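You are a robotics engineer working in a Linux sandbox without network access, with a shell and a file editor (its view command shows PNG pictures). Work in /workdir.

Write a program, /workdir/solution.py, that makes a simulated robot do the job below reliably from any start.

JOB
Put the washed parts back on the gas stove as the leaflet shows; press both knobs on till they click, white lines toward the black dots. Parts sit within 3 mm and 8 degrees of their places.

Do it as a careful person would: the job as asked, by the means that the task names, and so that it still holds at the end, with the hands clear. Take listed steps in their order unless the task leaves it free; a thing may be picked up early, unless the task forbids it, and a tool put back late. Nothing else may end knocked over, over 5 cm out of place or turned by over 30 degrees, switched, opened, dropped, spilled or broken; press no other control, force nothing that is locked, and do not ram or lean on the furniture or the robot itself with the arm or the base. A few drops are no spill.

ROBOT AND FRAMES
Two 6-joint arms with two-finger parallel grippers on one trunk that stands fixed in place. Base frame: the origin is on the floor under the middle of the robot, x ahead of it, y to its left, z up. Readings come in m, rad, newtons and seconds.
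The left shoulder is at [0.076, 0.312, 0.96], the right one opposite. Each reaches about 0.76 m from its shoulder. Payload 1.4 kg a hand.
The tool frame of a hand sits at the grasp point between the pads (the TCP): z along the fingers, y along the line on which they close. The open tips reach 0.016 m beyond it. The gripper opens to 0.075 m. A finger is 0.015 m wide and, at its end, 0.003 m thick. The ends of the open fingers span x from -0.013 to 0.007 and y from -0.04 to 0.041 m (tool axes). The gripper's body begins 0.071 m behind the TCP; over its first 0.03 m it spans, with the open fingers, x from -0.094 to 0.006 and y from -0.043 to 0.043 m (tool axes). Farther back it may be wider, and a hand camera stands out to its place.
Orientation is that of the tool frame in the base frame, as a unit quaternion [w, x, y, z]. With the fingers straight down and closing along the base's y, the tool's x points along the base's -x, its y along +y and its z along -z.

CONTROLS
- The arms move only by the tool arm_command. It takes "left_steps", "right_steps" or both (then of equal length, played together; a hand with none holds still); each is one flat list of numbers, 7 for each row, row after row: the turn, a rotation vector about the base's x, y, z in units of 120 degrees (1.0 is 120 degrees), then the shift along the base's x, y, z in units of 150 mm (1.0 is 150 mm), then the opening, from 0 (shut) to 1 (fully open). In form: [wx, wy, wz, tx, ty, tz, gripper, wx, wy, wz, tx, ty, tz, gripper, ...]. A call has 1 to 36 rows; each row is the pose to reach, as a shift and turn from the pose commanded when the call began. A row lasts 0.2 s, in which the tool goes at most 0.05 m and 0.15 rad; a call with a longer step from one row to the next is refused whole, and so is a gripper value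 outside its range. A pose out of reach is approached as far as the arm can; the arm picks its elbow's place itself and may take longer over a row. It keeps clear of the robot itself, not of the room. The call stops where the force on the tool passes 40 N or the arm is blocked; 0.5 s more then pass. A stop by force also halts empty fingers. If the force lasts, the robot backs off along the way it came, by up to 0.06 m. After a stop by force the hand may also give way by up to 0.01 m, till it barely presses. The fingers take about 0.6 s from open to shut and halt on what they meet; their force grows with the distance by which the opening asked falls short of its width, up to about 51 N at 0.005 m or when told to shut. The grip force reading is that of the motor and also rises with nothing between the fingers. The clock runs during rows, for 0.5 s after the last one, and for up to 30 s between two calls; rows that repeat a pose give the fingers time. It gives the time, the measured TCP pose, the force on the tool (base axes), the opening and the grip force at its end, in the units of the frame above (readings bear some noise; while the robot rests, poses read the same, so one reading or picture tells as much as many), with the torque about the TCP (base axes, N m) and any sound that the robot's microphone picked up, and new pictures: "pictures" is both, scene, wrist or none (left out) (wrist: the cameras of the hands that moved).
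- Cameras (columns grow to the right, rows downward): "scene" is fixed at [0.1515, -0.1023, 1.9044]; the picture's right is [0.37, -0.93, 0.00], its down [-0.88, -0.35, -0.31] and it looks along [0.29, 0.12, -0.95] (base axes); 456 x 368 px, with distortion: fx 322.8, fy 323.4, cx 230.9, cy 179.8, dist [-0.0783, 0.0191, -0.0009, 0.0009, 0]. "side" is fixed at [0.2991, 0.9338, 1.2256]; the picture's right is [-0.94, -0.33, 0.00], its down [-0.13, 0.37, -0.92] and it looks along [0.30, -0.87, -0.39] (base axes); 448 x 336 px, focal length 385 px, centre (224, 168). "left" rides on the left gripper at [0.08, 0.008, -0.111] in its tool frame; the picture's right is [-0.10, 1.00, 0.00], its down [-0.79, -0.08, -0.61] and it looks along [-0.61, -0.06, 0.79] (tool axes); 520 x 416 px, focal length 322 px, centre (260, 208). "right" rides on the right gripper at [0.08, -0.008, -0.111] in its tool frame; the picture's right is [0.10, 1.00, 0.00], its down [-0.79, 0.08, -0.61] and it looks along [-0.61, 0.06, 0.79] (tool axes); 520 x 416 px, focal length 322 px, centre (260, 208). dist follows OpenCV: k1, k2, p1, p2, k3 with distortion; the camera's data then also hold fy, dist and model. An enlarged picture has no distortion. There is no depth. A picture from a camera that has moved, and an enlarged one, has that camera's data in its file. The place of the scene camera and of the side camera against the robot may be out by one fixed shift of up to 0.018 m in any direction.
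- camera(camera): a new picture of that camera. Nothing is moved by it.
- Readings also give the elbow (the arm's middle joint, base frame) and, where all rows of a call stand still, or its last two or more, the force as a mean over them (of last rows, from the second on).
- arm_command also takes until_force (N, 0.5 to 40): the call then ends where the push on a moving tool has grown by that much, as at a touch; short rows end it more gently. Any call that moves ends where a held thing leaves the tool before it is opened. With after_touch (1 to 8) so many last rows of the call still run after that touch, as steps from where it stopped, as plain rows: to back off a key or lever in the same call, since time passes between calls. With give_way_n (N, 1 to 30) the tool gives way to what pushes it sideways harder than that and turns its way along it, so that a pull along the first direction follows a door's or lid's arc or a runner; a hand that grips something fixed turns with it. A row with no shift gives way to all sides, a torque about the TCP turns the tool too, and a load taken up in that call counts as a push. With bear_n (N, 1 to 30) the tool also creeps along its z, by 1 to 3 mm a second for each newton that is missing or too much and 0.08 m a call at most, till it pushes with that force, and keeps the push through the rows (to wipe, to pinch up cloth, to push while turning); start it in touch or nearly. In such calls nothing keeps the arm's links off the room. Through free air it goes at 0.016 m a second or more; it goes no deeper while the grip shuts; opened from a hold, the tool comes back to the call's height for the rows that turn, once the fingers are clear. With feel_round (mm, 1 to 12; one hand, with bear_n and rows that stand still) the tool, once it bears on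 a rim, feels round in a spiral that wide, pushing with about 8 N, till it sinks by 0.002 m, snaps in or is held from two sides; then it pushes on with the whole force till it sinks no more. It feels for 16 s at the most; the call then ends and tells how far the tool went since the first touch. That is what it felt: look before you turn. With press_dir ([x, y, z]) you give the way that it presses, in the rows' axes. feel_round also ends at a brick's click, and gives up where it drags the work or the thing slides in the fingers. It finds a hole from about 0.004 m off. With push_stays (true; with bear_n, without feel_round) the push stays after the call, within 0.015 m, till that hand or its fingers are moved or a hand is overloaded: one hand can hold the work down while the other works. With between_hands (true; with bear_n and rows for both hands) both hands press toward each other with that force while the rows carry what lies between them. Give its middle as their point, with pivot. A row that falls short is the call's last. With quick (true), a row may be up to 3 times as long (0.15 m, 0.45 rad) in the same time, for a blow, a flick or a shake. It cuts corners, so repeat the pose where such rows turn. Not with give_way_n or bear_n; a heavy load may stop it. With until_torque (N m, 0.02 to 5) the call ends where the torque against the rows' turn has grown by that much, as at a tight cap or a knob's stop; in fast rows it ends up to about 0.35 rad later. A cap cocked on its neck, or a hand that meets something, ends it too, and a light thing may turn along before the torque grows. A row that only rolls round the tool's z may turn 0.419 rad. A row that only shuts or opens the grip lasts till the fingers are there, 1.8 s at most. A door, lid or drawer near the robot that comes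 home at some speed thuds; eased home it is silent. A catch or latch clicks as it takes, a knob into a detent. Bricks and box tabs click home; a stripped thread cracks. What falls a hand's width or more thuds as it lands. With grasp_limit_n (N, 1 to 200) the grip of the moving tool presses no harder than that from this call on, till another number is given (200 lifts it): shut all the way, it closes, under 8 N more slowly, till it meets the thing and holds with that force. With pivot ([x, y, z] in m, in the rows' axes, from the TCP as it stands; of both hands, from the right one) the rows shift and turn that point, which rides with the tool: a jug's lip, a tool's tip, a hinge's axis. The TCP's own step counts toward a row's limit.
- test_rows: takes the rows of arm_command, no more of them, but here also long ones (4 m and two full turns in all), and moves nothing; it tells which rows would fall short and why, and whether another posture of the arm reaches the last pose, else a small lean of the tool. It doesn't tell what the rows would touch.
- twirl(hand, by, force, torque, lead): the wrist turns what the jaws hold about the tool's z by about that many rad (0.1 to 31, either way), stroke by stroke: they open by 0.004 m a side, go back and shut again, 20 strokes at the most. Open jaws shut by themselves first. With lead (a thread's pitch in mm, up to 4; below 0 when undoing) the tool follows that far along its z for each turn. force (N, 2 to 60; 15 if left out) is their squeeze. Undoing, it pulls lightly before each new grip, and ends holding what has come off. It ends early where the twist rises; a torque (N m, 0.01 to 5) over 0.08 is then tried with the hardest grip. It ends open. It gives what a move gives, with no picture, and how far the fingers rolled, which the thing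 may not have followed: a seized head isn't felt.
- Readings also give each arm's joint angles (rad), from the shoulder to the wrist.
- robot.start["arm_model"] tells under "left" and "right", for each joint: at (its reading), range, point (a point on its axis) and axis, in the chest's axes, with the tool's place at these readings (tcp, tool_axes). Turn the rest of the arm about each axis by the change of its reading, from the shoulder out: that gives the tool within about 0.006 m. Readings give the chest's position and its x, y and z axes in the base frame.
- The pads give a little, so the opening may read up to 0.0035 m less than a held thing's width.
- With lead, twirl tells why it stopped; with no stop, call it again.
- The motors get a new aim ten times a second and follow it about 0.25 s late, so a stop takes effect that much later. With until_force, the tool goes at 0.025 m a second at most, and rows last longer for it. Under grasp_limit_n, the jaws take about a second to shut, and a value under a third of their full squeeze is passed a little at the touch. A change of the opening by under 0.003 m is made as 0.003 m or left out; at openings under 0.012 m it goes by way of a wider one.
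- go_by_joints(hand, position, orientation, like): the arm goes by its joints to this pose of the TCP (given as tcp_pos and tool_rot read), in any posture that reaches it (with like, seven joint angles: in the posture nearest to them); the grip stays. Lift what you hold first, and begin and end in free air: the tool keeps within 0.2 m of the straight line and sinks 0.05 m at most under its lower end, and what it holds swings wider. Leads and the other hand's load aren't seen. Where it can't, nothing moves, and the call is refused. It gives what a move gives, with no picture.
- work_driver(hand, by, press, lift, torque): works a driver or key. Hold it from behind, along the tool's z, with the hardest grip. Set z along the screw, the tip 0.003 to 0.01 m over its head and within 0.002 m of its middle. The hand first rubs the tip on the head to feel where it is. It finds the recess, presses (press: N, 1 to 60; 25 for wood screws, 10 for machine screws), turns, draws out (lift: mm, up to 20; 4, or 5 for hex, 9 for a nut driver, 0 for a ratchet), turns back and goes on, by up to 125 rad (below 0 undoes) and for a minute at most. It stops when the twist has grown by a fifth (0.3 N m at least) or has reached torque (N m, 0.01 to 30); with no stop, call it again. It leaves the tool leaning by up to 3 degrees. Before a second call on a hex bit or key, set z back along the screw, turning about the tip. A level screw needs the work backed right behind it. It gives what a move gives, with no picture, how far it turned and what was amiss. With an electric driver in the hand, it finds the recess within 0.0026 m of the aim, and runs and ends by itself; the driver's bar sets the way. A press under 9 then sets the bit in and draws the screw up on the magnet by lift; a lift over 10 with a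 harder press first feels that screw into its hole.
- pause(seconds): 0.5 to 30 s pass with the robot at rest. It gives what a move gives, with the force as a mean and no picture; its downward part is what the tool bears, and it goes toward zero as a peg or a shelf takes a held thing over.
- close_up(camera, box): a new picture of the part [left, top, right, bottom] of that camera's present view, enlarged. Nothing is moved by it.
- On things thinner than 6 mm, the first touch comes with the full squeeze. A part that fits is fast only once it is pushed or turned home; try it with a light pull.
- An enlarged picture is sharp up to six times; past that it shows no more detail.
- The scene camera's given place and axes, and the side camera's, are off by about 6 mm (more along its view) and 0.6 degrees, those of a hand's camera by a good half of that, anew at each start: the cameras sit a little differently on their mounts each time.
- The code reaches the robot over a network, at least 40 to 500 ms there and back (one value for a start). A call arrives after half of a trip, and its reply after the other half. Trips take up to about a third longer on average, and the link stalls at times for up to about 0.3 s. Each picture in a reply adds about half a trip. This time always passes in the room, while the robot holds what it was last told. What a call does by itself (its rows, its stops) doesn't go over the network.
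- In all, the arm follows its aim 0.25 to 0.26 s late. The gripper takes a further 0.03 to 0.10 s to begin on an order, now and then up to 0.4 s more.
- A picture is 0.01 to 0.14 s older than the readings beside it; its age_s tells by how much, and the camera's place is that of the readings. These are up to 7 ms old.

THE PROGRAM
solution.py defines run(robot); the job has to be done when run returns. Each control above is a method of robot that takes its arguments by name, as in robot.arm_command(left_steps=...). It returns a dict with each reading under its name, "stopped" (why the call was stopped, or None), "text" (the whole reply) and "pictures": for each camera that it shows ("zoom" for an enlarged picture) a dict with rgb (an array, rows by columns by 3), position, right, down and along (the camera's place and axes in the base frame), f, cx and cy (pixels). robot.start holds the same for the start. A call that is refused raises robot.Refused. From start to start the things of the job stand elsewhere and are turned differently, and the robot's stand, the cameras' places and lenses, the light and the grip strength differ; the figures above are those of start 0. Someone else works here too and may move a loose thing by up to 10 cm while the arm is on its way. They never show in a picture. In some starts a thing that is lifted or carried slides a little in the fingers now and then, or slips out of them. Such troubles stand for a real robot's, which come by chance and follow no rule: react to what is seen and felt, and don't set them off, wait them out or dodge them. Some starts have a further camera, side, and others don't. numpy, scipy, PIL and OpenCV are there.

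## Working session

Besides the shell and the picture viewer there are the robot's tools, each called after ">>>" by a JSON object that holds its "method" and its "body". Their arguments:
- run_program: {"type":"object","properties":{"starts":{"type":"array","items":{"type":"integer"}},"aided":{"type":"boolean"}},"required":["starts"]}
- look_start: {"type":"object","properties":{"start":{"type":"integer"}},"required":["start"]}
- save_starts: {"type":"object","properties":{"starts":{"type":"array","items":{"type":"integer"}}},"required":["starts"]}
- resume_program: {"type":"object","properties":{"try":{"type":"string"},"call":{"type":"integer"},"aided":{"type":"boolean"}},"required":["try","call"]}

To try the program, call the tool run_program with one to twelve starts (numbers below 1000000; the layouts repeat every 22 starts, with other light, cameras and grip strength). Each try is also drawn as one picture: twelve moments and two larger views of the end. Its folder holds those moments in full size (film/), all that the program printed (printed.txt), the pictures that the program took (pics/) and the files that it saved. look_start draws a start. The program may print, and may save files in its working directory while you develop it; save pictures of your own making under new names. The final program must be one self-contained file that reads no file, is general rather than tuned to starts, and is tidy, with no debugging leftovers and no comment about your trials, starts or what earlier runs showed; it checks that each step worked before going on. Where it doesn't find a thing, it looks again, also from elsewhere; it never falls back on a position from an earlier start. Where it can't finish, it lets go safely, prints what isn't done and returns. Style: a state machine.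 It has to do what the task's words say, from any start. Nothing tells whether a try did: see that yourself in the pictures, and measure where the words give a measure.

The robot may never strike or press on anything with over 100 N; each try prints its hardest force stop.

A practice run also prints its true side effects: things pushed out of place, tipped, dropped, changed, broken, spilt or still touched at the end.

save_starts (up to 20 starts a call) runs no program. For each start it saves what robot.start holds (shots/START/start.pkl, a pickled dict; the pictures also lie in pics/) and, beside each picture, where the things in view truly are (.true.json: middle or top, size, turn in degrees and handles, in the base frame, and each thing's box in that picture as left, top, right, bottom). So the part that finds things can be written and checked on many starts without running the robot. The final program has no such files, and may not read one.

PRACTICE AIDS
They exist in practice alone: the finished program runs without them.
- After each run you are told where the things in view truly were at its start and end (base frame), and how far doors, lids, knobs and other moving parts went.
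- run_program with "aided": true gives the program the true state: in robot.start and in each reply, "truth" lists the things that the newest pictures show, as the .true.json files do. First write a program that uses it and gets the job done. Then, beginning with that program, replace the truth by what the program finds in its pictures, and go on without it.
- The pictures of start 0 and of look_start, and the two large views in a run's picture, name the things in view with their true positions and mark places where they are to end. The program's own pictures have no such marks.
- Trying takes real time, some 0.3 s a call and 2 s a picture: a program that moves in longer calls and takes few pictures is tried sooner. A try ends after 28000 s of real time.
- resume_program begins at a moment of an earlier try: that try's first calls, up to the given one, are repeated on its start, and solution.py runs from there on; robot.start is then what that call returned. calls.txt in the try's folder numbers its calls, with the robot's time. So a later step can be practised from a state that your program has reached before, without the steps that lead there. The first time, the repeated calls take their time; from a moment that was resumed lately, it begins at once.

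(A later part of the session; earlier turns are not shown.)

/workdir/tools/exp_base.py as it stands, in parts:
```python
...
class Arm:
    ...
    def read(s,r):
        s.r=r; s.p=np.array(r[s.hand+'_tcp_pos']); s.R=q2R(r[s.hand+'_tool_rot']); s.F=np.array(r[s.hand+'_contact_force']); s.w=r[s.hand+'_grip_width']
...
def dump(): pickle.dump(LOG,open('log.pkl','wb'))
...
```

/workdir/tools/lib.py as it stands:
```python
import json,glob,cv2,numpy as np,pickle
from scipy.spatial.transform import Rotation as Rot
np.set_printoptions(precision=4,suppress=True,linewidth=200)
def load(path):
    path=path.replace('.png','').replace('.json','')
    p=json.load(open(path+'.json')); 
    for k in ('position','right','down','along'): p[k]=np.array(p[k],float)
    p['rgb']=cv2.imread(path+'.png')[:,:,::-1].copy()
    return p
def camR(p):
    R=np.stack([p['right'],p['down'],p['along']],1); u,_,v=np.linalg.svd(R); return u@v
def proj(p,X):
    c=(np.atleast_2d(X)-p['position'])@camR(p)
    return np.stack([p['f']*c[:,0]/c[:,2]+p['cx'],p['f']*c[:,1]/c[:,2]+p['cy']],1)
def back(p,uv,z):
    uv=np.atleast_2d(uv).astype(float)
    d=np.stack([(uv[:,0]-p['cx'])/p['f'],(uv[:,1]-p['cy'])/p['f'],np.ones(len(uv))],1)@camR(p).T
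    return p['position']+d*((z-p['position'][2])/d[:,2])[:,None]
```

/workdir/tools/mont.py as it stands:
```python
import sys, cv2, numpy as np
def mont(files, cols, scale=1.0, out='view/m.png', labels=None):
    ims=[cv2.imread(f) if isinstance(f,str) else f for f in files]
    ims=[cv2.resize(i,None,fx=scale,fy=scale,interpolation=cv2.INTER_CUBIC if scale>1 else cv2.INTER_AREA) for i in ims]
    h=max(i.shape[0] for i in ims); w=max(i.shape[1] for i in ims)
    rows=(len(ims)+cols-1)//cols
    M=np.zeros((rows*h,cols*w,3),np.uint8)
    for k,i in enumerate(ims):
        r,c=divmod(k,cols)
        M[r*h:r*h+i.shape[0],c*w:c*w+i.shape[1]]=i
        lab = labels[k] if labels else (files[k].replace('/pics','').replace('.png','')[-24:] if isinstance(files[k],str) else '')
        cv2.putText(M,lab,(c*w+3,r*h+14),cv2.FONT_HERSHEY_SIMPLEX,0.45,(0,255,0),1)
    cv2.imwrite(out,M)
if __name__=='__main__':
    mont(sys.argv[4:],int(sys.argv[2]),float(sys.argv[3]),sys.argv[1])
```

View /workdir/view/m.png

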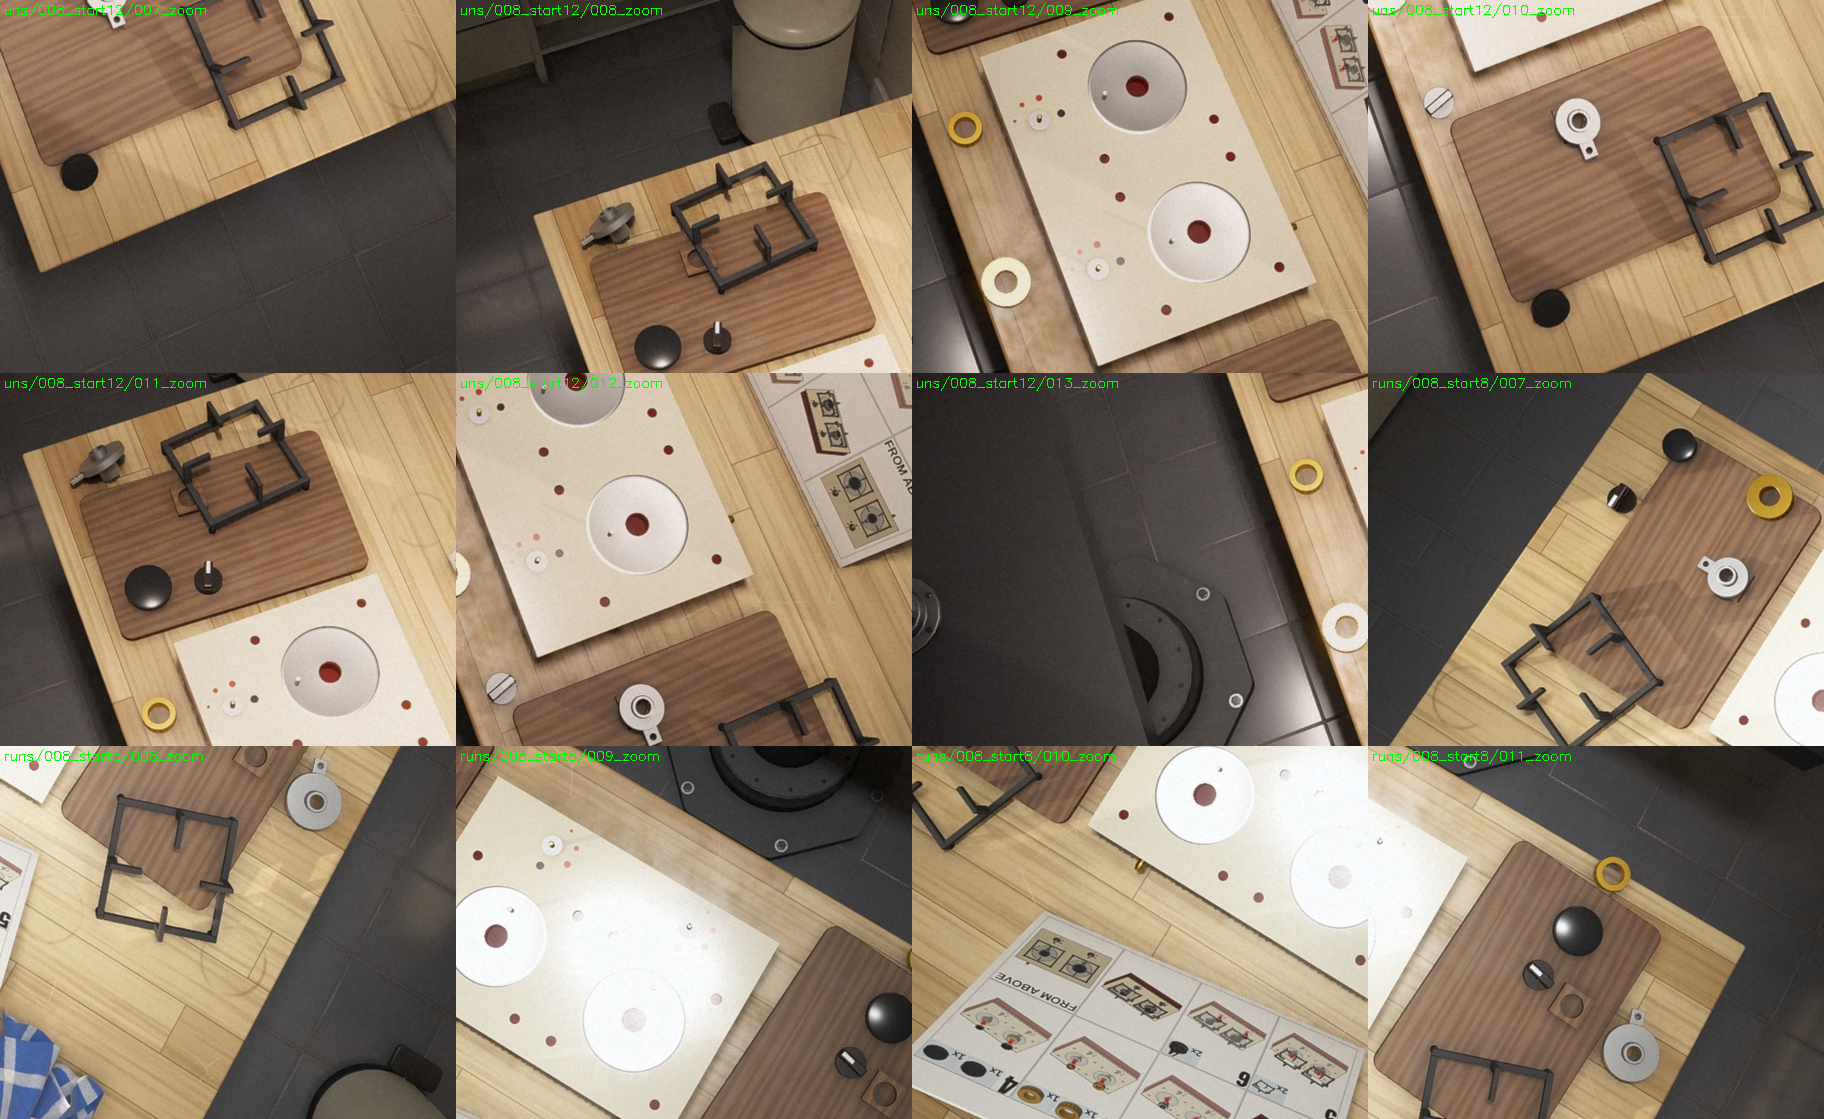

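```bash
cd /workdir; mkdir -p src; cat > src/a_head.py <<'E'
"""Put the washed parts back on a two-burner gas stove, in the order of its leaflet."""
import itertools
from dataclasses import dataclass, field

import cv2
import numpy as np
from scipy.spatial import ConvexHull
from scipy.spatial.transform import Rotation

cv2.setNumThreads(1)

MM = 0.001
DEG = np.pi / 180
UP = np.array([0.0, 0.0, 1.0])


# ---------------------------------------------------------------- poses (4 x 4 matrices)

def pose(position=(0, 0, 0), rotation=None):
    T = np.eye(4)
    T[:3, 3] = position
    if rotation is not None:
        T[:3, :3] = rotation
    return T


def turn(vector):
    return cv2.Rodrigues(np.asarray(vector, float))[0]


def turn_of(R):
    return Rotation.from_matrix(R[:3, :3]).as_rotvec()


def about_z(angle):
    return turn([0, 0, angle])


def inverse(T):
    return pose(-T[:3, :3].T @ T[:3, 3], T[:3, :3].T)


def apply(T, points):
    return np.asarray(points) @ T[:3, :3].T + T[:3, 3]


def nudged(T, step):
    """T shifted by step[:3] and turned by step[3:] about its own origin, in world axes."""
    return pose(T[:3, 3] + step[:3], turn(step[3:]) @ T[:3, :3])


def shifted(T, shift):
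    return pose(T[:3, 3] + shift, T[:3, :3])


def difference(A, B):
    """The step that nudges B into A."""
    return np.r_[A[:3, 3] - B[:3, 3], turn_of(A[:3, :3] @ B[:3, :3].T)]


def wrap(angle, period=2 * np.pi):
    return (angle + period / 2) % period - period / 2


def yaw_of(T):
    return np.arctan2(T[1, 0] - T[0, 1], T[0, 0] + T[1, 1])


def tilt_of(T):
    return np.arccos(np.clip(T[2, 2], -1, 1))


def length(vector):
    return float(np.linalg.norm(vector))


def spread(xy, z, tilt, yaw):
    """Standard deviations of a pose, from millimetres and degrees."""
    return np.array([xy * MM, xy * MM, z * MM, tilt * DEG, tilt * DEG, yaw * DEG])

E
cat > src/b_shape.py <<'E'

# ---------------------------------------------------------------- shapes

class Shape:
    """A rigid thing as edges to look for and solids that hide them. Built in millimetres."""

    def __init__(self, step=2.0):
        self.step = step
        self.points = np.zeros((0, 3))
        self.tangents = np.zeros((0, 3))
        self.walls = []
        self.cylinders = []
        self.hulls = []

    def _add(self, points, tangents):
        self.points = np.vstack([self.points, points * MM])
        self.tangents = np.vstack([self.tangents, tangents])

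    def ring(self, radius, z, at=(0, 0), step=None):
        count = max(16, int(2 * np.pi * radius / (step or self.step)))
        a = np.arange(count) * 2 * np.pi / count
        c, s = np.cos(a), np.sin(a)
        self._add(np.c_[at[0] + radius * c, at[1] + radius * s, z + 0 * a], np.c_[-s, c, 0 * a])

    def line(self, start, end, step=None):
        start, run = np.array(start, float), np.subtract(end, start)
        count = max(2, int(length(run) / (step or self.step)))
        shares = (np.arange(count)[:, None] + 0.5) / count
        self._add(start + shares * run, np.tile(run / length(run), (count, 1)))

    def outline(self, corners, step=None):
        for start, end in zip(corners, corners[1:] + corners[:1]):
            self.line(start, end, step)

    def cylinder(self, radius, low, high, at=(0, 0), rims="both", step=None):
        self.cylinders.append(np.r_[np.array([*at, radius, low, high]) * MM, 1])
        self.walls.append((np.array(at) * MM, radius * MM,
                           np.linspace(low, high, max(4, int((high - low) / (step or self.step)) + 2))[1:-1] * MM))
        for z in {"both": (low, high), "top": (high,), "bottom": (low,), "none": ()}[rims]:
            self.ring(radius, z, at, step)

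    def bore(self, radius, low, high, at=(0, 0)):
        self.cylinders.append(np.r_[np.array([*at, radius, low, high]) * MM, -1])

    def hull(self, corners):
        planes = ConvexHull(np.array(corners) * MM).equations
        self.hulls.append(np.unique(planes.round(7), axis=0))

    def box(self, xs, ys, zs, quarter=0, edges="xyz"):
        R = about_z(quarter * np.pi / 2)
        corners = [np.array(c) for c in itertools.product(xs, ys, zs)]
        self.hull([R @ c for c in corners])
        for a, b in itertools.combinations(corners, 2):
            along = np.flatnonzero(a != b)
            if len(along) == 1 and "xyz"[along[0]] in edges:
                self.line(R @ a, R @ b)

    def edges(self, eye):
        """Edge points and their tangents that can be seen from the eye, in the shape's frame."""
        points, tangents = [self.points], [self.tangents]
        for at, radius, heights in self.walls:
            away = eye[:2] - at
            if length(away) > 1.5 * radius:
                for side in (-1, 1):
                    a = np.arctan2(away[1], away[0]) + side * np.arccos(radius / length(away))
                    points.append(np.c_[np.tile(at + radius * np.array([np.cos(a), np.sin(a)]), (len(heights), 1)), heights])
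                    tangents.append(np.tile(UP, (len(heights), 1)))
        points, tangents = np.vstack(points), np.vstack(tangents)
        clear = ~self.hides(points, eye, margin=-0.12 * MM)
        return points[clear], tangents[clear]

    def hides(self, points, eye, margin=0.0):
        """Which points lie inside or behind the solids, grown by the margin."""
        rays = eye - points
        reach = np.linalg.norm(rays, axis=1)
        rays = rays / reach[:, None] + 1e-9
        through = np.zeros(len(points))
        for x, y, radius, low, high, sign in self.cylinders:
            levels = (np.array([[low - margin], [high + margin]]) - points[:, 2]) / rays[:, 2]
            flat = points[:, :2] - (x, y)
            a = np.sum(rays[:, :2] ** 2, 1)
            b = np.sum(flat * rays[:, :2], 1) / a
            half = np.sqrt(np.maximum(b * b - (np.sum(flat ** 2, 1) - (radius + sign * margin) ** 2) / a, 0))
            enter = np.maximum(np.maximum(levels.min(0), -b - half), 0)
            through += sign * np.maximum(np.minimum(np.minimum(levels.max(0), half - b), reach) - enter, 0)
        for planes in self.hulls:
            rate = rays @ planes[:, :3].T
            cross = (margin - planes[:, 3] - points @ planes[:, :3].T) / rate
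            enter = np.maximum(np.where(rate < 0, cross, 0).max(1), 0)
            through += np.maximum(np.minimum(np.where(rate > 0, cross, np.inf).min(1), reach) - enter, 0)
        return through > 0.05 * MM

E
cat > src/d_vision.py <<'E'

# ---------------------------------------------------------------- seeing

COLOUR_MIX = np.array([[1, 1, 1], [2.2, 0, -2.2], [-1.2, 2.4, -1.2]], np.float32) / 3


class View:
    """One picture, its camera's pose in the world, and what stands in front of the camera."""

    def __init__(self, picture, correction=np.eye(4), screens=()):
        u, _, v = np.linalg.svd(np.stack([picture["right"], picture["down"], picture["along"]], 1))
        self.reported = pose(picture["position"], u @ v)
        self.camera = correction @ self.reported
        self.focal = picture["f"]
        self.centre = np.array([picture["cx"], picture["cy"]]) - 0.5
        self.rgb = np.asarray(picture["rgb"])
        self.size = np.array(self.rgb.shape[1::-1])
        self.screens = list(screens)
        self._slopes = {}
        self._fields = {}

    @property
    def eye(self):
        return self.camera[:3, 3]

    def project(self, points):
        local = (points - self.eye) @ self.camera[:3, :3]
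        return self.focal * local[..., :2] / np.maximum(local[..., 2:], 0.01) + self.centre

    def ray(self, pixel):
        direction = self.camera[:3, :3] @ np.r_[(pixel - self.centre) / self.focal, 1]
        return direction / length(direction)

    def on_level(self, pixel, z):
        ray = self.ray(pixel)
        return self.eye + ray * (z - self.eye[2]) / ray[2]

    def inside(self, pixels, border=3):
        return np.all((pixels > border) & (pixels < self.size - 1 - border), -1)

    def scale(self, point):
        """Pixels per metre at a point."""
        return self.focal / max((point - self.eye) @ self.camera[:3, 2], 0.03)

    def slopes(self, blur):
        """Colour gradients along the columns and the rows, scaled by the picture's own grain."""
        if blur not in self._slopes:
            colours = cv2.GaussianBlur(np.log(self.rgb + np.float32(25)) @ COLOUR_MIX.T, (0, 0), blur)
            du, dv = (cv2.Sobel(colours, -1, *order) / 8 for order in ((1, 0), (0, 1)))
            grain = np.median(np.sqrt(np.sum(du[::3, ::3] ** 2 + dv[::3, ::3] ** 2, 2)))
            unit = 2.0 * grain + 0.006 / blur
            self._slopes[blur] = du / unit, dv / unit
        return self._slopes[blur]

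    def field(self, shrink):
        """Edge directions as doubled angles, smoothed and thinned out by a whole factor."""
        if shrink not in self._fields:
            du, dv = self.slopes(1.0 if shrink < 3 else 1.6)
            uu, vv, uv = np.sum(du * du, 2), np.sum(dv * dv, 2), np.sum(du * dv, 2)
            directions = np.dstack([uu - vv, 2 * uv]) / (uu + vv + 2.0)[..., None]
            smooth = cv2.GaussianBlur(directions, (0, 0), 0.7 * shrink)
            self._fields[shrink] = np.ascontiguousarray(smooth[::shrink, ::shrink]) * max(1.0, 0.45 * shrink)
        return self._fields[shrink]

    def visible_edges(self, shape, T):
        """A shape's edge points and tangents, in its own frame, that this picture should show."""
        points, tangents = shape.edges(apply(inverse(T), self.eye))
        world = apply(T, points)
        keep = self.inside(self.project(world)) & ((world - self.eye) @ self.camera[:3, 2] > 0.03)
        for screen, place, margin in self.screens:
            back = inverse(place)
            keep[keep] = ~screen.hides(apply(back, world[keep]), apply(back, self.eye), margin)
        return points[keep], tangents[keep]

    def trace(self, T, points, tangents):
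        """Pixels of edge points and the edges' normals there."""
        pixels = self.project(apply(T, points))
        run = self.project(apply(T, points + 0.1 * MM * tangents)) - pixels
        return pixels, np.c_[-run[:, 1], run[:, 0]] / (np.linalg.norm(run, axis=1)[:, None] + 1e-12)

    def profiles(self, pixels, normals, offsets, blur):
        """How strong an edge of the right direction is at each offset along each normal."""
        spots = (pixels[:, None] + offsets[:, None] * normals[:, None]).astype(np.float32)
        du, dv = (cv2.remap(s, spots, None, cv2.INTER_LINEAR) for s in self.slopes(blur))
        nu, nv = normals[:, 0, None, None], normals[:, 1, None, None]
        across, along = np.sum((du * nu + dv * nv) ** 2, 2), np.sum((dv * nu - du * nv) ** 2, 2)
        return np.sqrt(np.maximum(across - 3 * along, 0))

    def nearest_edges(self, pixels, normals, window):
        """Offset to the most likely edge along each normal, and the faith in it from 0 to 1."""
        stride = max(0.75, window / 8)
        offsets = np.arange(-int(window / stride) - 2, int(window / stride) + 3) * stride
        strength = self.profiles(pixels, normals, offsets, 1.0 if window < 12 else 1.6)
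        before, middle, after = strength[:, :-2], strength[:, 1:-1], strength[:, 2:]
        peaks = (middle > before) & (middle >= after)
        exact = offsets[1:-1] + stride * np.where(peaks, 0.5 * (after - before) / (2 * middle - before - after + 1e-9), 0)
        faith = peaks * middle ** 2 / (middle ** 2 + 1.5) * np.exp(-2.0 * (exact / window) ** 2)
        best = np.arange(len(pixels)), np.argmax(faith * (middle + 1e-6) ** 0.25, 1)
        return exact[best], faith[best]


@dataclass
class Fit:
    pose: np.ndarray
    score: float = 0.0          # share of the expected edges that are really there
    count: int = 0              # number of edge points looked for
    information: np.ndarray = field(default_factory=lambda: np.zeros((6, 6)))


def refine(shape, start, views, sigma, prior=None, window=3 * MM, rounds=9):
    """Pull a shape's edges onto the pictures' edges, held to the prior pose by sigma."""
    T, prior = start, start if prior is None else prior
    stiffness = np.diag(sigma ** -2.0) if sigma.ndim == 1 else np.linalg.inv(sigma)
    fit = Fit(T)
    for index in range(rounds):
        if index % 3 == 0:
            samples = [view.visible_edges(shape, T) for view in views]
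        information, pull, faiths = np.zeros((6, 6)), np.zeros(6), []
        for view, (points, tangents) in zip(views, samples):
            if len(points) < 8:
                continue
            scale = view.scale(apply(T, points.mean(0)))
            finest = max(1.6, 0.45 * MM * scale)
            widest = max(finest, window * scale)
            width = widest * (finest / widest) ** min(1.0, index / max(rounds - 3, 1))
            pixels, normals = view.trace(T, points, tangents)
            offsets, faith = view.nearest_edges(pixels, normals, width)
            world = apply(T, points)
            local = (world - view.eye) @ view.camera[:3, :3]
            rate = np.c_[normals, -np.sum(normals * local[:, :2], 1) / local[:, 2]] * view.focal / local[:, 2:]
            rate = rate @ view.camera[:3, :3].T
            jacobian = np.c_[rate, np.cross(world - T[:3, 3], rate)]
            weights = faith / (0.3 * width) ** 2 * min(1.0, 60 / len(points))
            information += jacobian.T @ (weights[:, None] * jacobian)
            pull += jacobian.T @ (weights * offsets)
            faiths.append(faith)
        if not faiths:
            return Fit(T)
        T = nudged(T, np.linalg.solve(information + stiffness, pull + stiffness @ difference(prior, T)))
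        faiths = np.concatenate(faiths)
        fit = Fit(T, float(faiths.mean()), len(faiths), information)
    return fit


def best_shifts(shape, T, view, reach, cell, count=1):
    """Slide a shape's outline over a picture: the best (score, pixel shift) pairs."""
    points, tangents = view.visible_edges(shape, T)
    if len(points) < 12:
        return []
    scale = view.scale(apply(T, points.mean(0)))
    shrink = int(np.clip(round(cell * scale), 1, 12))
    pixels, normals = view.trace(T, points, tangents)
    cells = np.round(pixels / shrink).astype(int)
    low = cells.min(0)
    stencil = np.zeros((*(cells.max(0) - low + 1)[::-1], 2), np.float32)
    doubled = np.c_[normals[:, 0] ** 2 - normals[:, 1] ** 2, 2 * normals[:, 0] * normals[:, 1]]
    np.add.at(stencil, (cells[:, 1] - low[1], cells[:, 0] - low[0]), doubled / len(cells))
    radius = min(int(reach * scale / shrink) + 1, int(view.size[0] / shrink))
    padded = cv2.copyMakeBorder(view.field(shrink), *[radius] * 4, cv2.BORDER_CONSTANT)
    area = padded[low[1]:low[1] + stencil.shape[0] + 2 * radius, low[0]:low[0] + stencil.shape[1] + 2 * radius]
    scores = cv2.matchTemplate(area, stencil, cv2.TM_CCORR)
    found = []
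    for _ in range(count):
        _, score, _, at = cv2.minMaxLoc(scores)
        found.append((score, (np.array(at) - radius) * shrink))
        cv2.circle(scores, at, 4, -1.0, -1)
    return found


def swung(T, view, shift):
    """A pose turned about the camera so that its picture moves by the pixel shift."""
    pixel = np.clip(view.project(T[:3, 3]), 0, view.size)
    R = turn(np.cross(view.ray(pixel), view.ray(pixel + shift)))
    return pose(view.eye - R @ view.eye, R) @ T

E
cat > tools/dev.py <<'E'
import sys,os,glob,pickle,json,time
sys.path.insert(0,'/workdir/tools')
for _f in sorted(glob.glob('/workdir/src/*.py')): exec(compile(open(_f).read(),_f,'exec'))
from lib import load
from mont import mont
np.set_printoptions(precision=4,suppress=True,linewidth=200)
def draw(view,items,scale=1.0,gain=1.0,crop=None):
    im=cv2.resize(np.clip(255*(view.rgb[:,:,::-1]/255.)**(1/gain),0,255).astype(np.uint8),None,fx=scale,fy=scale,interpolation=cv2.INTER_CUBIC)
    allp=[]
    for k,(shape,T) in enumerate(items):
        P,t=view.visible_edges(shape,T)
        if len(P)==0: continue
        px,n=view.trace(T,P,t); allp.append(px)
        for p in px: cv2.circle(im,tuple(np.round(((p+0.5)*scale-0.5)*8).astype(int)),7,[(0,255,0),(255,0,255),(255,255,0),(0,128,255)][k%4],-1,cv2.LINE_AA,3)
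    if crop and allp:
        px=allp[0]*scale; c=(px.min(0)+px.max(0))/2; h=max((px.max(0)-px.min(0)).max()*0.65,20)
        M=np.array([[crop/2/h,0,crop/2-c[0]*crop/2/h],[0,crop/2/h,crop/2-c[1]*crop/2/h]])
        im=cv2.warpAffine(im,M,(crop,crop))
    return im
def bundle(build,par,free,obs,sig=None,iters=6,window=1.0,verbose=True):
    """obs: list of [views,T]; refine the shape's parameters and all poses"""
    par=dict(par); sig=spread(20,20,10,10) if sig is None else sig
    for it in range(iters):
        shape=build(**par); H=np.zeros((len(free),)*2); g=np.zeros(len(free)); sc=[]
        alts=[build(**(par|{k:par[k]+1e-4})) for k in free]
        for o in obs:
            f=refine(shape,o[1],o[0],sig,window=window*MM,rounds=5); o[1]=T=f.pose; sc.append(f.score)
            A=np.zeros((6+len(free),)*2); b=np.zeros(6+len(free))
            for view in o[0]:
                eye=apply(inverse(T),view.eye)
                def raw(s):
                    h=s.hides; s.hides=lambda p,e,margin=0: np.zeros(len(p),bool); r=s.edges(eye); s.hides=h; return r
                P,t=raw(shape); keep=~shape.hides(P,eye,-0.12*MM); W=apply(T,P); keep&=view.inside(view.project(W))&((W-view.eye)@view.camera[:3,2]>0.03)
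                for scr,pl,m in view.screens: keep&=~scr.hides(apply(inverse(pl),W),apply(inverse(pl),view.eye),m)
                if keep.sum()<8: continue
                px,n=view.trace(T,P[keep],t[keep]); s=view.scale(W[keep].mean(0))
                off,fa=view.nearest_edges(px,n,max(2.0,window*MM*s*(1 if it<iters-2 else 0.5)))
                J=[]
                for k in range(6):
                    e=np.zeros(6); e[k]=1e-6; J.append(np.sum((view.project(apply(nudged(T,e),P[keep]))-px)*n,1)/1e-6)
                for a in alts:
                    Q=raw(a)[0]
                    J.append(np.sum((view.project(apply(T,Q[keep]))-px)*n,1)/1e-4 if len(Q)==len(P) else 0*off)
                J=np.array(J).T; A+=J.T@(fa[:,None]*J); b+=J.T@(fa*off)
            A[:6,:6]+=np.diag(sig**-2.0); K=A[6:,:6]@np.linalg.inv(A[:6,:6])
            H+=A[6:,6:]-K@A[:6,6:]; g+=b[6:]-K@b[:6]
        C=np.linalg.inv(H+np.eye(len(free))*0.3); d=C@g
        for k,x in zip(free,d): par[k]+=x
    if verbose: print('scores',np.round(sc,2)); print(', '.join(f'{k}={par[k]:.2f}±{s:.2f}' for k,s in zip(free,np.sqrt(np.diag(C)))))
    return par
E
cat > /tmp/stove.py <<'E'
exec(open('/workdir/tools/dev.py').read())
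def stove(b=93,h=69,hr=5.7,br=13.3,tr=57,tz=0.0,dx=-95,dr=4.5,kx=-120,kr=12,kz=1.0,x0=-145,x1=105,w=190,p0=-41,p1=-33,pr=2.5,ph=22,sr=3,sh=15,r1x=-113,r1y=27,r2x=-135,r2y=27,r1=3.7,r2=2.7):
    s=Shape(3)
    s.outline([(x0,-w,0),(x1,-w,0),(x1,w,0),(x0,w,0)],6)
    for y,p in ((b,p0),(-b,p1)):
        for i,j in itertools.product((-1,1),repeat=2): s.ring(hr,0,(i*h,y+j*h))
        s.ring(br,tz,(0,y)); s.ring(tr,tz,(0,y),5); s.ring(dr,0,(dx,y)); s.ring(kr,kz,(kx,y))
        s.ring(r1,0,(r1x,y+r1y)); s.ring(r2,0,(r2x,y+r2y))
        s.cylinder(pr,0,ph,(p,y),'top',2); s.cylinder(sr,kz,sh,(kx,y),'top',2)
    return s
if __name__=='__main__':
    S=stove(); ims=[]
    for f in ['008_start12/pics/009_zoom','008_start8/pics/009_zoom']+[x[5:] for x in sorted(glob.glob('runs/008_start0/pics/*left.png'))[1:5]]:
        v=View(load('runs/'+f)); T=pose((0.615,-0.1 if 'start12' in f else -0.05,0.805))
        t0=time.time()
        best=[]
        for roll in (-4,0,4):
            R=turn(v.camera[:3,2]*roll*DEG); T1=pose(v.eye-R@v.eye,R)@T
            best+=[(s,swung(T1,v,d)) for s,d in best_shifts(S,T1,v,0.04,0.004,2)]
        best.sort(key=lambda b:-b[0])
        fit=max((refine(S,b[1],[v],spread(20,20,5,5),window=8*MM,rounds=12) for b in best[:3]),key=lambda f:f.score)
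        print(f,round(best[0][0],2),round(fit.score,2),fit.count,difference(fit.pose,T)/spread(1,1,1,1),time.time()-t0)
        ims.append(draw(v,[(S,fit.pose)],1.2))
    mont(ims,3)
E
python3 /tmp/stove.py
```

```text
008_start12/pics/009_zoom 0.41 0.41 800 [5.0761 0.1226 8.3183 1.2504 2.831  0.226 ] 0.24373769760131836
008_start8/pics/009_zoom 0.26 0.4 716 [-3.4546  2.6657 21.3896  1.4812  1.2908  0.739 ] 0.21604204177856445
008_start0/pics/016_left.png 0.19 0.39 810 [  4.0278  19.5131 -15.8011   3.1342   3.7539   2.1757] 0.24611759185791016
008_start0/pics/017_left.png 0.31 0.44 733 [  4.4026  12.3623 -11.6834   2.8407   3.3952   2.0939] 0.24188232421875
008_start0/pics/018_left.png 0.42 0.5 378 [ 14.0793  12.7727 -12.2569   2.3764   3.3231   2.8232] 0.17450881004333496
008_start0/pics/019_left.png 0.46 0.51 575 [  1.8238   9.6891 -13.956    2.4319   3.972    2.3533] 0.2018895149230957
```

View /workdir/view/m.png

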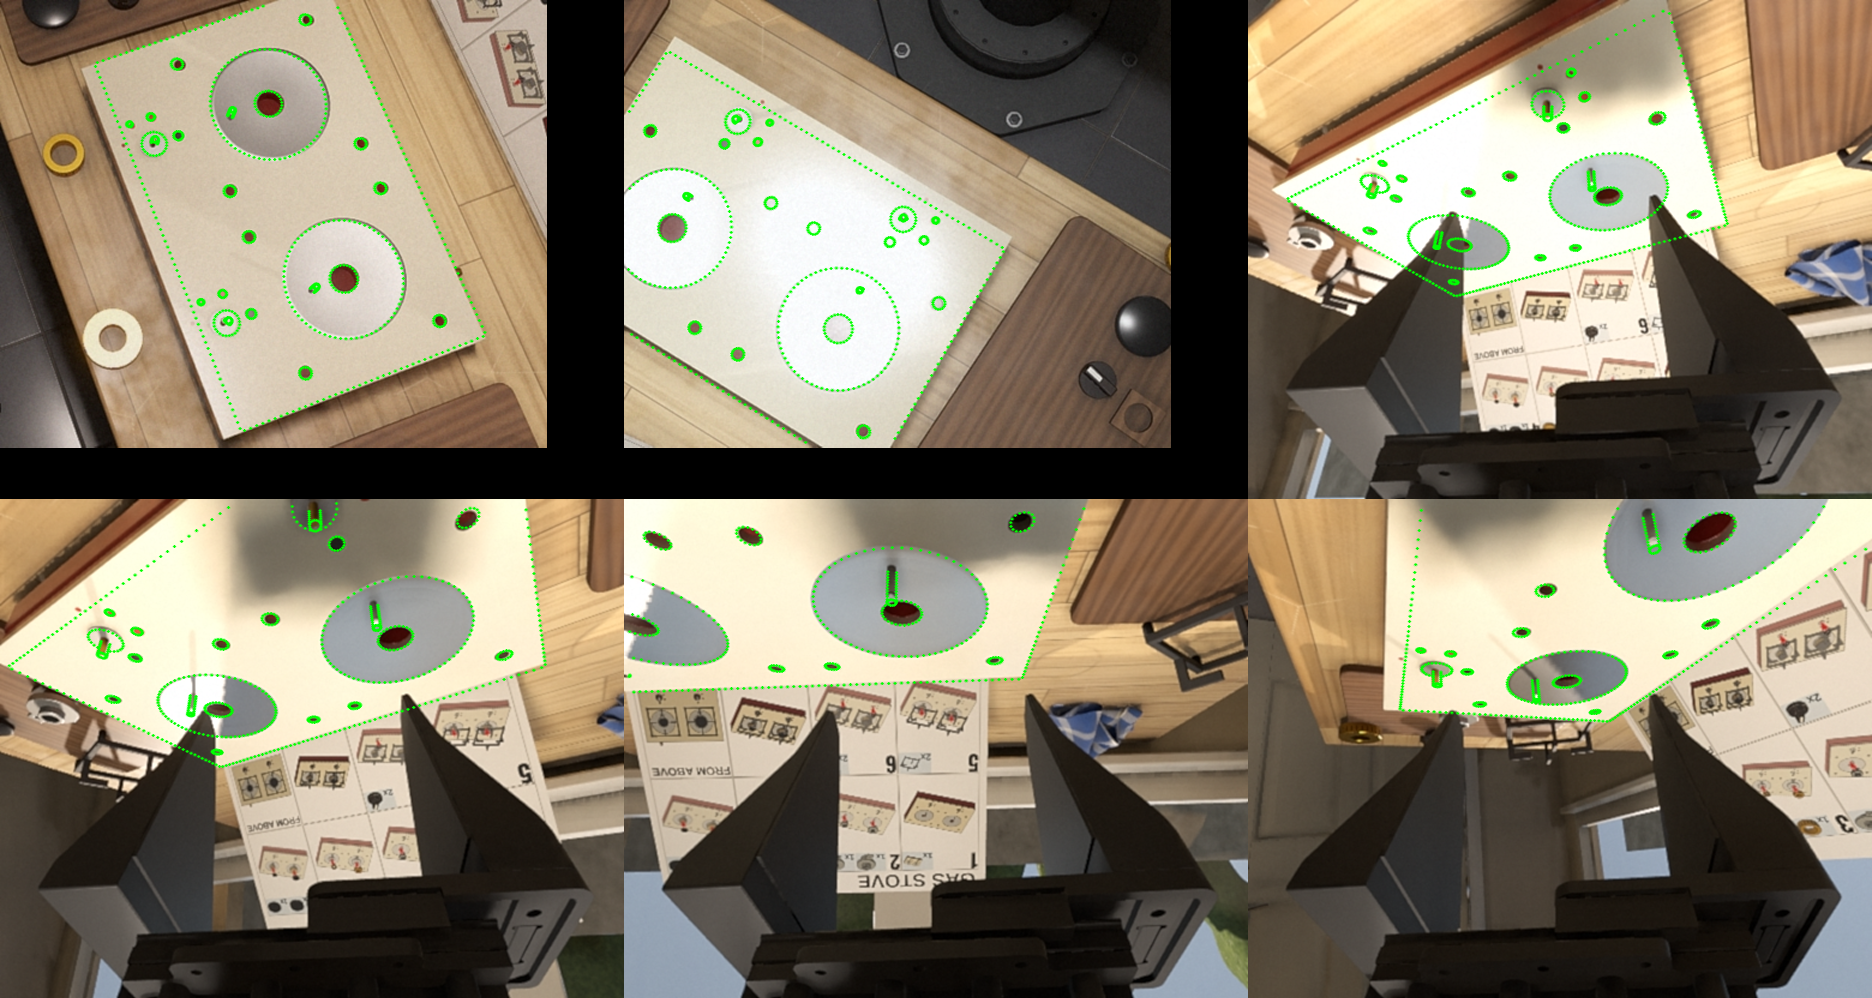

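```bash
cd /workdir; cat > /tmp/s2.py <<'E'
exec(open('/tmp/stove.py').read().split("if __name__")[0])
import inspect
par={k:v.default for k,v in inspect.signature(stove).parameters.items()}; par['x0']=-156
S=stove(**par); obs=[]; meta=[]
for st,y0 in ((0,-0.05),(8,-0.05),(12,-0.1),(2,-0.15)):
    for hand in ('left','right'):
        for f in sorted(glob.glob(f'runs/008_start{st}/pics/*{hand}.png'))[1:]:
            v=View(load(f)); T=pose((0.615,y0,0.80)); best=[]
            for roll in (-4,0,4):
              for dz in (-0.01,0.01):
                R=turn(v.camera[:3,2]*roll*DEG); T1=pose(v.eye-R@v.eye,R)@shifted(T,[0,0,dz])
                best+=[(s,swung(T1,v,d)) for s,d in best_shifts(S,T1,v,0.04,0.004,1)]
            best.sort(key=lambda b:-b[0])
            fit=max((refine(S,b[1],[v],spread(20,20,5,5),window=8*MM,rounds=12) for b in best[:3]),key=lambda f:f.score)
            obs.append([[v],fit.pose]); meta.append((st,y0,hand,f))
free=[k for k in par if k not in('w',)]
par=bundle(stove,par,free,obs,window=2.5,iters=8)
pickle.dump((par,[(m,o[0][0].reported,o[1]) for m,o in zip(meta,obs)]),open('/tmp/stovefits.pkl','wb'))
E
time python3 /tmp/s2.py
```

```text
scores [0.56 0.69 0.79 0.78 0.61 0.74 0.76 0.37 0.72 0.71 0.59 0.72 0.79 0.77 0.64 0.72 0.78 0.72 0.71 0.72 0.57 0.65 0.73 0.75 0.55 0.65 0.74 0.65 0.65 0.66 0.57 0.63 0.76 0.68 0.57 0.64 0.69 0.63 0.65
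 0.63 0.65 0.75 0.77 0.58 0.68 0.77 0.66 0.7  0.55 0.61 0.76 0.68 0.5  0.58 0.29 0.6  0.38 0.62 0.57 0.69 0.7  0.63 0.67 0.69 0.56 0.62 0.73 0.59 0.64 0.63]
b=91.93±0.02, h=67.95±0.02, hr=5.26±0.01, br=12.64±0.02, tr=57.52±0.02, tz=0.11±0.02, dx=-94.72±0.04, dr=4.34±0.02, kx=-121.85±0.04, kr=12.55±0.03, kz=0.54±0.04, x0=-160.14±0.04, x1=100.53±0.08, p0=-41.99±0.05, p1=-33.67±0.05, pr=2.61±0.02, ph=23.96±0.06, sr=2.51±0.02, sh=14.75±0.05, r1x=-112.15±0.04, r1y=26.25±0.04, r2x=-133.58±0.05, r2y=25.29±0.04, r1=3.59±0.03, r2=2.66±0.03
real	0m32.368s
user	0m30.957s
sys	0m1.463s
```

```bash
cd /workdir
cat > /tmp/s3.py <<'E'
exec(open('/workdir/tools/dev.py').read())
par,D=pickle.load(open('/tmp/stovefits.pkl','rb'))
from kin import ik
out=[]
for st in (0,8,12,2):
    LOG=pickle.load(open(f'runs/008_start{st}/log.pkl','rb'))
    for (s,y0,hand,f),rep,seen in D:
        if s!=st: continue
        C=pose((0.621,y0,0.805))@inverse(seen)
        def tcp(l): q=l[hand+'_tool_rot']; return pose(l[hand+'_tcp_pos'],Rotation.from_quat(q[1:]+q[:1]).as_matrix())
        sg=1 if hand=='left' else -1
        l=min((l for l in LOG if l['hand']==hand),key=lambda l:length(apply(tcp(l),[0.08,0.008*sg,-0.111])-rep[:3,3]))
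        T=tcp(l); d=difference(C@T,T)/spread(1,1,1,1)
        out.append(dict(st=st,hand=hand,T=T,C=C,q=np.array(l[hand+'_joint angles']),F=l[hand+'_contact_force'],mount=inverse(T)@rep))
        if st in (0,8): print(st,hand,T[:3,3].round(3),np.array(l[hand+'_joint angles']).round(2),d.round(1), 'tool',(T[:3,:3].T@d[:3]).round(1),(T[:3,:3].T@d[3:]).round(1))
    print(out[-1]['mount'][:3].ravel())
pickle.dump(out,open('/tmp/err.pkl','wb'))
E
python3 /tmp/s3.py
```

```text
0 left [0.446 0.088 0.978] [0.5  0.62 0.   1.01 1.25 1.6  0.14] [-4.3 -5.4  0.1 -2.7 -3.2 -1.9] tool [ 2.  -6.5 -0.6] [ 1.8 -3.9  1.5]
0 left [0.497 0.044 0.949] [0.53 0.82 0.   0.8  1.15 1.61 0.1 ] [-4.2 -2.5  1.  -2.4 -3.2 -1.8] tool [ 2.2 -4.  -1.9] [ 1.5 -3.9  1.4]
0 left [0.538 0.072 0.921] [0.5  0.74 0.   1.1  0.81 1.87 0.5 ] [-8.3 -5.4  2.6 -1.9 -2.9 -2.3] tool [ 5.9 -4.7 -6.9] [ 3.1 -2.8  0.8]
0 left [0.52  0.042 0.921] [ 0.45  0.72  0.    1.13  0.8   1.26 -0.51] [-2.4 -2.4  4.1 -2.  -4.1 -2. ] tool [-3.  -3.2 -3. ] [-1.  -3.8  3.1]
0 left [0.48  0.043 0.88 ] [0.55 0.86 0.   0.99 1.03 1.57 0.02] [-2.7 -2.7  0.  -2.7 -3.  -1.7] tool [ 1.  -3.7 -0.3] [ 1.2 -4.   1.5]
0 left [0.597 0.043 0.871] [ 0.44  0.87  0.    1.13  0.41  1.51 -0.06] [-6.2  0.7  5.9 -1.2 -3.8 -2.1] tool [ 0.4 -2.5 -8.3] [ 0.8 -3.9  2.2]
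0 left [ 0.462 -0.05   0.9  ] [ 0.66  0.84  0.    0.98  0.91  1.23 -0.66] [-0.7 -5.8  1.6 -2.7 -3.5 -1.8] tool [-5.6 -1.8  1.4] [-1.6 -3.3  3. ]
0 left [0.46  0.041 0.901] [0.6  0.72 0.   1.15 1.01 1.81 0.73] [-2.9 -7.   0.9 -3.  -1.9 -2.2] tool [ 3.5 -6.4 -2.2] [ 3.8 -1.4  1. ]
0 left [0.58  0.043 0.881] [ 0.39  0.8   0.    1.23  0.4   1.25 -0.35] [-4.3  0.6  6.  -1.3 -4.4 -2.1] tool [-1.8 -2.9 -6.6] [-0.3 -3.9  3.2]
0 left [0.5   0.042 0.95 ] [0.53 0.82 0.   0.8  1.14 1.6  0.08] [-4.8 -3.2  1.  -2.4 -3.2 -2. ] tool [ 2.4 -5.  -2. ] [ 1.5 -3.9  1.5]
0 right [ 0.451 -0.189  0.982] [ 0.28  0.46  0.    1.24  1.18  1.55 -0.07] [-0.8  2.8 -5.7  2.1 -2.1  0.2] tool [1.2 2.9 5.6] [-1.3 -2.7  0.2]
0 right [ 0.497 -0.146  0.952] [ 0.34  0.57  0.    1.2   0.99  1.54 -0.09] [-0.7  1.6 -4.3  1.9 -1.9  0.1] tool [1.6 1.8 4. ] [-0.9 -2.6  0.2]
0 right [ 0.538 -0.172  0.92 ] [0.3  0.55 0.   1.41 0.64 1.77 0.33] [-0.8  2.6 -3.6  1.8 -1.9  0.7] tool [2.8 2.6 2.5] [-2.1 -1.8  0.4]
0 right [ 0.52  -0.144  0.921] [ 0.25  0.58  0.    1.35  0.78  1.17 -0.7 ] [-1.   2.8 -2.8  1.7 -1.8  0.4] tool [-0.   2.3  3.4] [ 0.4 -2.4 -0.7]
0 right [ 0.48  -0.144  0.881] [ 0.35  0.65  0.    1.34  0.89  1.52 -0.17] [ 0.   1.2 -5.6  2.1 -1.8 -0. ] tool [0.8 1.  5.5] [-0.9 -2.6  0.3]
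0 right [ 0.599 -0.145  0.869] [ 0.24  0.73  0.    1.39  0.31  1.39 -0.21] [-0.3 -0.4 -1.4  1.5 -1.8  0.5] tool [ 1.3 -0.2  0.8] [-0.7 -2.3 -0.1]
0 right [ 0.461 -0.05   0.9  ] [ 0.48  0.6   0.    1.38  0.82  1.17 -0.84] [-1.5  3.7 -4.7  1.9 -1.3  0.1] tool [-0.6  2.2  5.8] [ 0.8 -2.1 -0.6]
0 right [ 0.461 -0.143  0.9  ] [0.39 0.51 0.   1.5  0.84 1.75 0.53] [-1.   3.4 -5.3  2.  -1.9  0.4] tool [3.2 3.1 4.4] [-2.3 -1.5  0.5]
0 right [ 0.58  -0.145  0.882] [ 0.2   0.69  0.    1.41  0.39  1.13 -0.52] [-1.1  1.1 -1.1  1.5 -1.8  0.6] tool [0.6 1.5 0.9] [-0.1 -2.4 -0.7]
0 right [ 0.5   -0.143  0.948] [ 0.34  0.58  0.    1.2   0.97  1.53 -0.1 ] [-1.   2.7 -5.1  2.  -1.8  0.3] tool [1.7 2.8 4.9] [-1.1 -2.5  0.1]
[ 0.0989 -0.7871 -0.6089  0.0809  0.9951  0.079   0.0596 -0.0081  0.0012 -0.6118  0.791  -0.1111]
8 left [0.449 0.089 0.982] [0.5  0.63 0.   0.97 1.28 1.61 0.14] [-0.5 -4.2 -3.3 -0.7 -1.9  2.4] tool [-0.1 -4.1  3.5] [-0.6 -2.  -2.3]
8 left [0.498 0.043 0.952] [0.53 0.82 0.   0.78 1.16 1.61 0.09] [-0.1 -2.5 -2.4 -0.9 -1.6  2.5] tool [-0.  -2.3  2.6] [-0.8 -1.8 -2.4]
8 left [0.538 0.072 0.919] [0.5  0.74 0.   1.09 0.82 1.88 0.51] [-1.9 -3.6 -1.1 -1.6 -2.   1.9] tool [ 2.4 -3.4 -0.2] [ 0.4 -1.8 -2.6]
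8 left [0.521 0.043 0.921] [ 0.45  0.71  0.    1.14  0.78  1.27 -0.52] [-1.8 -4.5 -1.4 -0.5 -0.9  2.2] tool [-1.8 -3.8  2.8] [-1.7 -0.9 -1.6]
8 left [0.48  0.042 0.881] [0.55 0.86 0.   0.98 1.03 1.57 0.02] [ 0.3 -2.6 -3.6 -0.7 -1.7  2.5] tool [-0.6 -2.   3.9] [-0.9 -1.8 -2.4]
8 left [0.6   0.045 0.871] [ 0.43  0.87  0.    1.13  0.4   1.52 -0.06] [-1.9 -3.2  0.5 -1.4 -0.9  2.1] tool [-0.3 -3.7 -0.5] [-0.8 -1.5 -2.1]
8 left [ 0.461 -0.05   0.899] [ 0.66  0.83  0.    0.99  0.91  1.24 -0.66] [-2.2 -5.3 -3.3 -0.2 -0.8  2.3] tool [-2.5 -3.2  5.2] [-1.8 -0.3 -1.6]
8 left [0.459 0.042 0.902] [0.6  0.72 0.   1.15 1.02 1.81 0.73] [-1.3 -3.7 -2.7 -1.2 -2.2  2.1] tool [ 2.7 -3.5  1.9] [ 0.7 -1.9 -2.5]
8 left [0.579 0.044 0.881] [ 0.39  0.8   0.    1.23  0.4   1.25 -0.35] [-1.7 -3.2  0.1 -0.9 -0.5  2. ] tool [-1.1 -3.4  0.8] [-1.3 -1.  -1.6]
8 left [0.501 0.044 0.952] [0.53 0.82 0.   0.79 1.15 1.6  0.07] [-0.7 -3.6 -2.1 -0.9 -1.5  2.4] tool [-0.  -3.5  2.4] [-0.7 -1.8 -2.2]
8 right [ 0.447 -0.189  0.98 ] [ 0.28  0.44  0.    1.27  1.18  1.55 -0.07] [-1.6 -5.2 -5.8 -1.   0.1 -1.1] tool [ 4.7 -4.4  4.7] [1.1 0.5 0.8]
8 right [ 0.498 -0.143  0.95 ] [ 0.34  0.58  0.    1.2   0.99  1.53 -0.09] [-0.9 -7.2 -6.2 -1.   0.3 -1.3] tool [ 5.8 -6.1  4.3] [1.2 0.7 0.9]
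8 right [ 0.538 -0.172  0.921] [0.3  0.55 0.   1.4  0.65 1.77 0.32] [-4.1 -2.7 -6.8 -0.5  0.2 -0.9] tool [ 6.9 -3.   3.6] [1.  0.1 0.5]
8 right [ 0.52  -0.143  0.921] [ 0.25  0.58  0.    1.34  0.79  1.17 -0.7 ] [ 0.5 -4.5 -7.3 -1.   0.7 -1. ] tool [ 7.  -2.7  4.2] [0.4 1.2 0.9]
8 right [ 0.481 -0.143  0.881] [ 0.36  0.65  0.    1.34  0.88  1.52 -0.16] [-0.2 -7.6 -5.2 -1.1  0.1 -1.2] tool [ 5.2 -6.5  4. ] [1.1 0.7 0.9]
8 right [ 0.6   -0.143  0.871] [ 0.25  0.74  0.    1.38  0.32  1.4  -0.21] [-1.3 -4.2 -8.1 -0.5  0.9 -1.3] tool [ 7.8 -3.   3.9] [0.9 1.  1. ]
8 right [ 0.46  -0.051  0.898] [ 0.48  0.6   0.    1.39  0.82  1.16 -0.84] [ 2.6 -6.3 -8.3 -1.7  0.4 -1.1] tool [ 9.1 -3.6  4.3] [0.5 1.7 1. ]
8 right [ 0.46  -0.142  0.9  ] [0.39 0.5  0.   1.5  0.83 1.75 0.54] [-3.6 -4.2 -5.6 -0.9 -0.  -0.9] tool [ 4.5 -4.8  4.3] [ 1.1 -0.2  0.5]
8 right [ 0.579 -0.143  0.881] [ 0.2   0.69  0.    1.41  0.39  1.13 -0.52] [ 0.6 -4.9 -8.7 -0.6  1.  -1.2] tool [ 8.5 -3.6  4. ] [0.5 1.1 1.1]
8 right [ 0.501 -0.142  0.95 ] [ 0.34  0.59  0.    1.18  0.98  1.53 -0.1 ] [-0.9 -6.8 -6.2 -0.9  0.3 -1.2] tool [ 5.8 -5.8  4.3] [1.1 0.7 0.8]
[ 0.0994 -0.7864 -0.6096  0.0812  0.9951  0.0793  0.0599 -0.0072  0.0012 -0.6125  0.7904 -0.1107]
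[ 0.0964 -0.7876 -0.6086  0.0795  0.9953  0.0759  0.0594 -0.0073 -0.0006 -0.6115  0.7913 -0.1102]
[ 0.0951 -0.7867 -0.6099  0.0806  0.9955  0.0755  0.0579 -0.0085  0.0005 -0.6127  0.7904 -0.1109]
```

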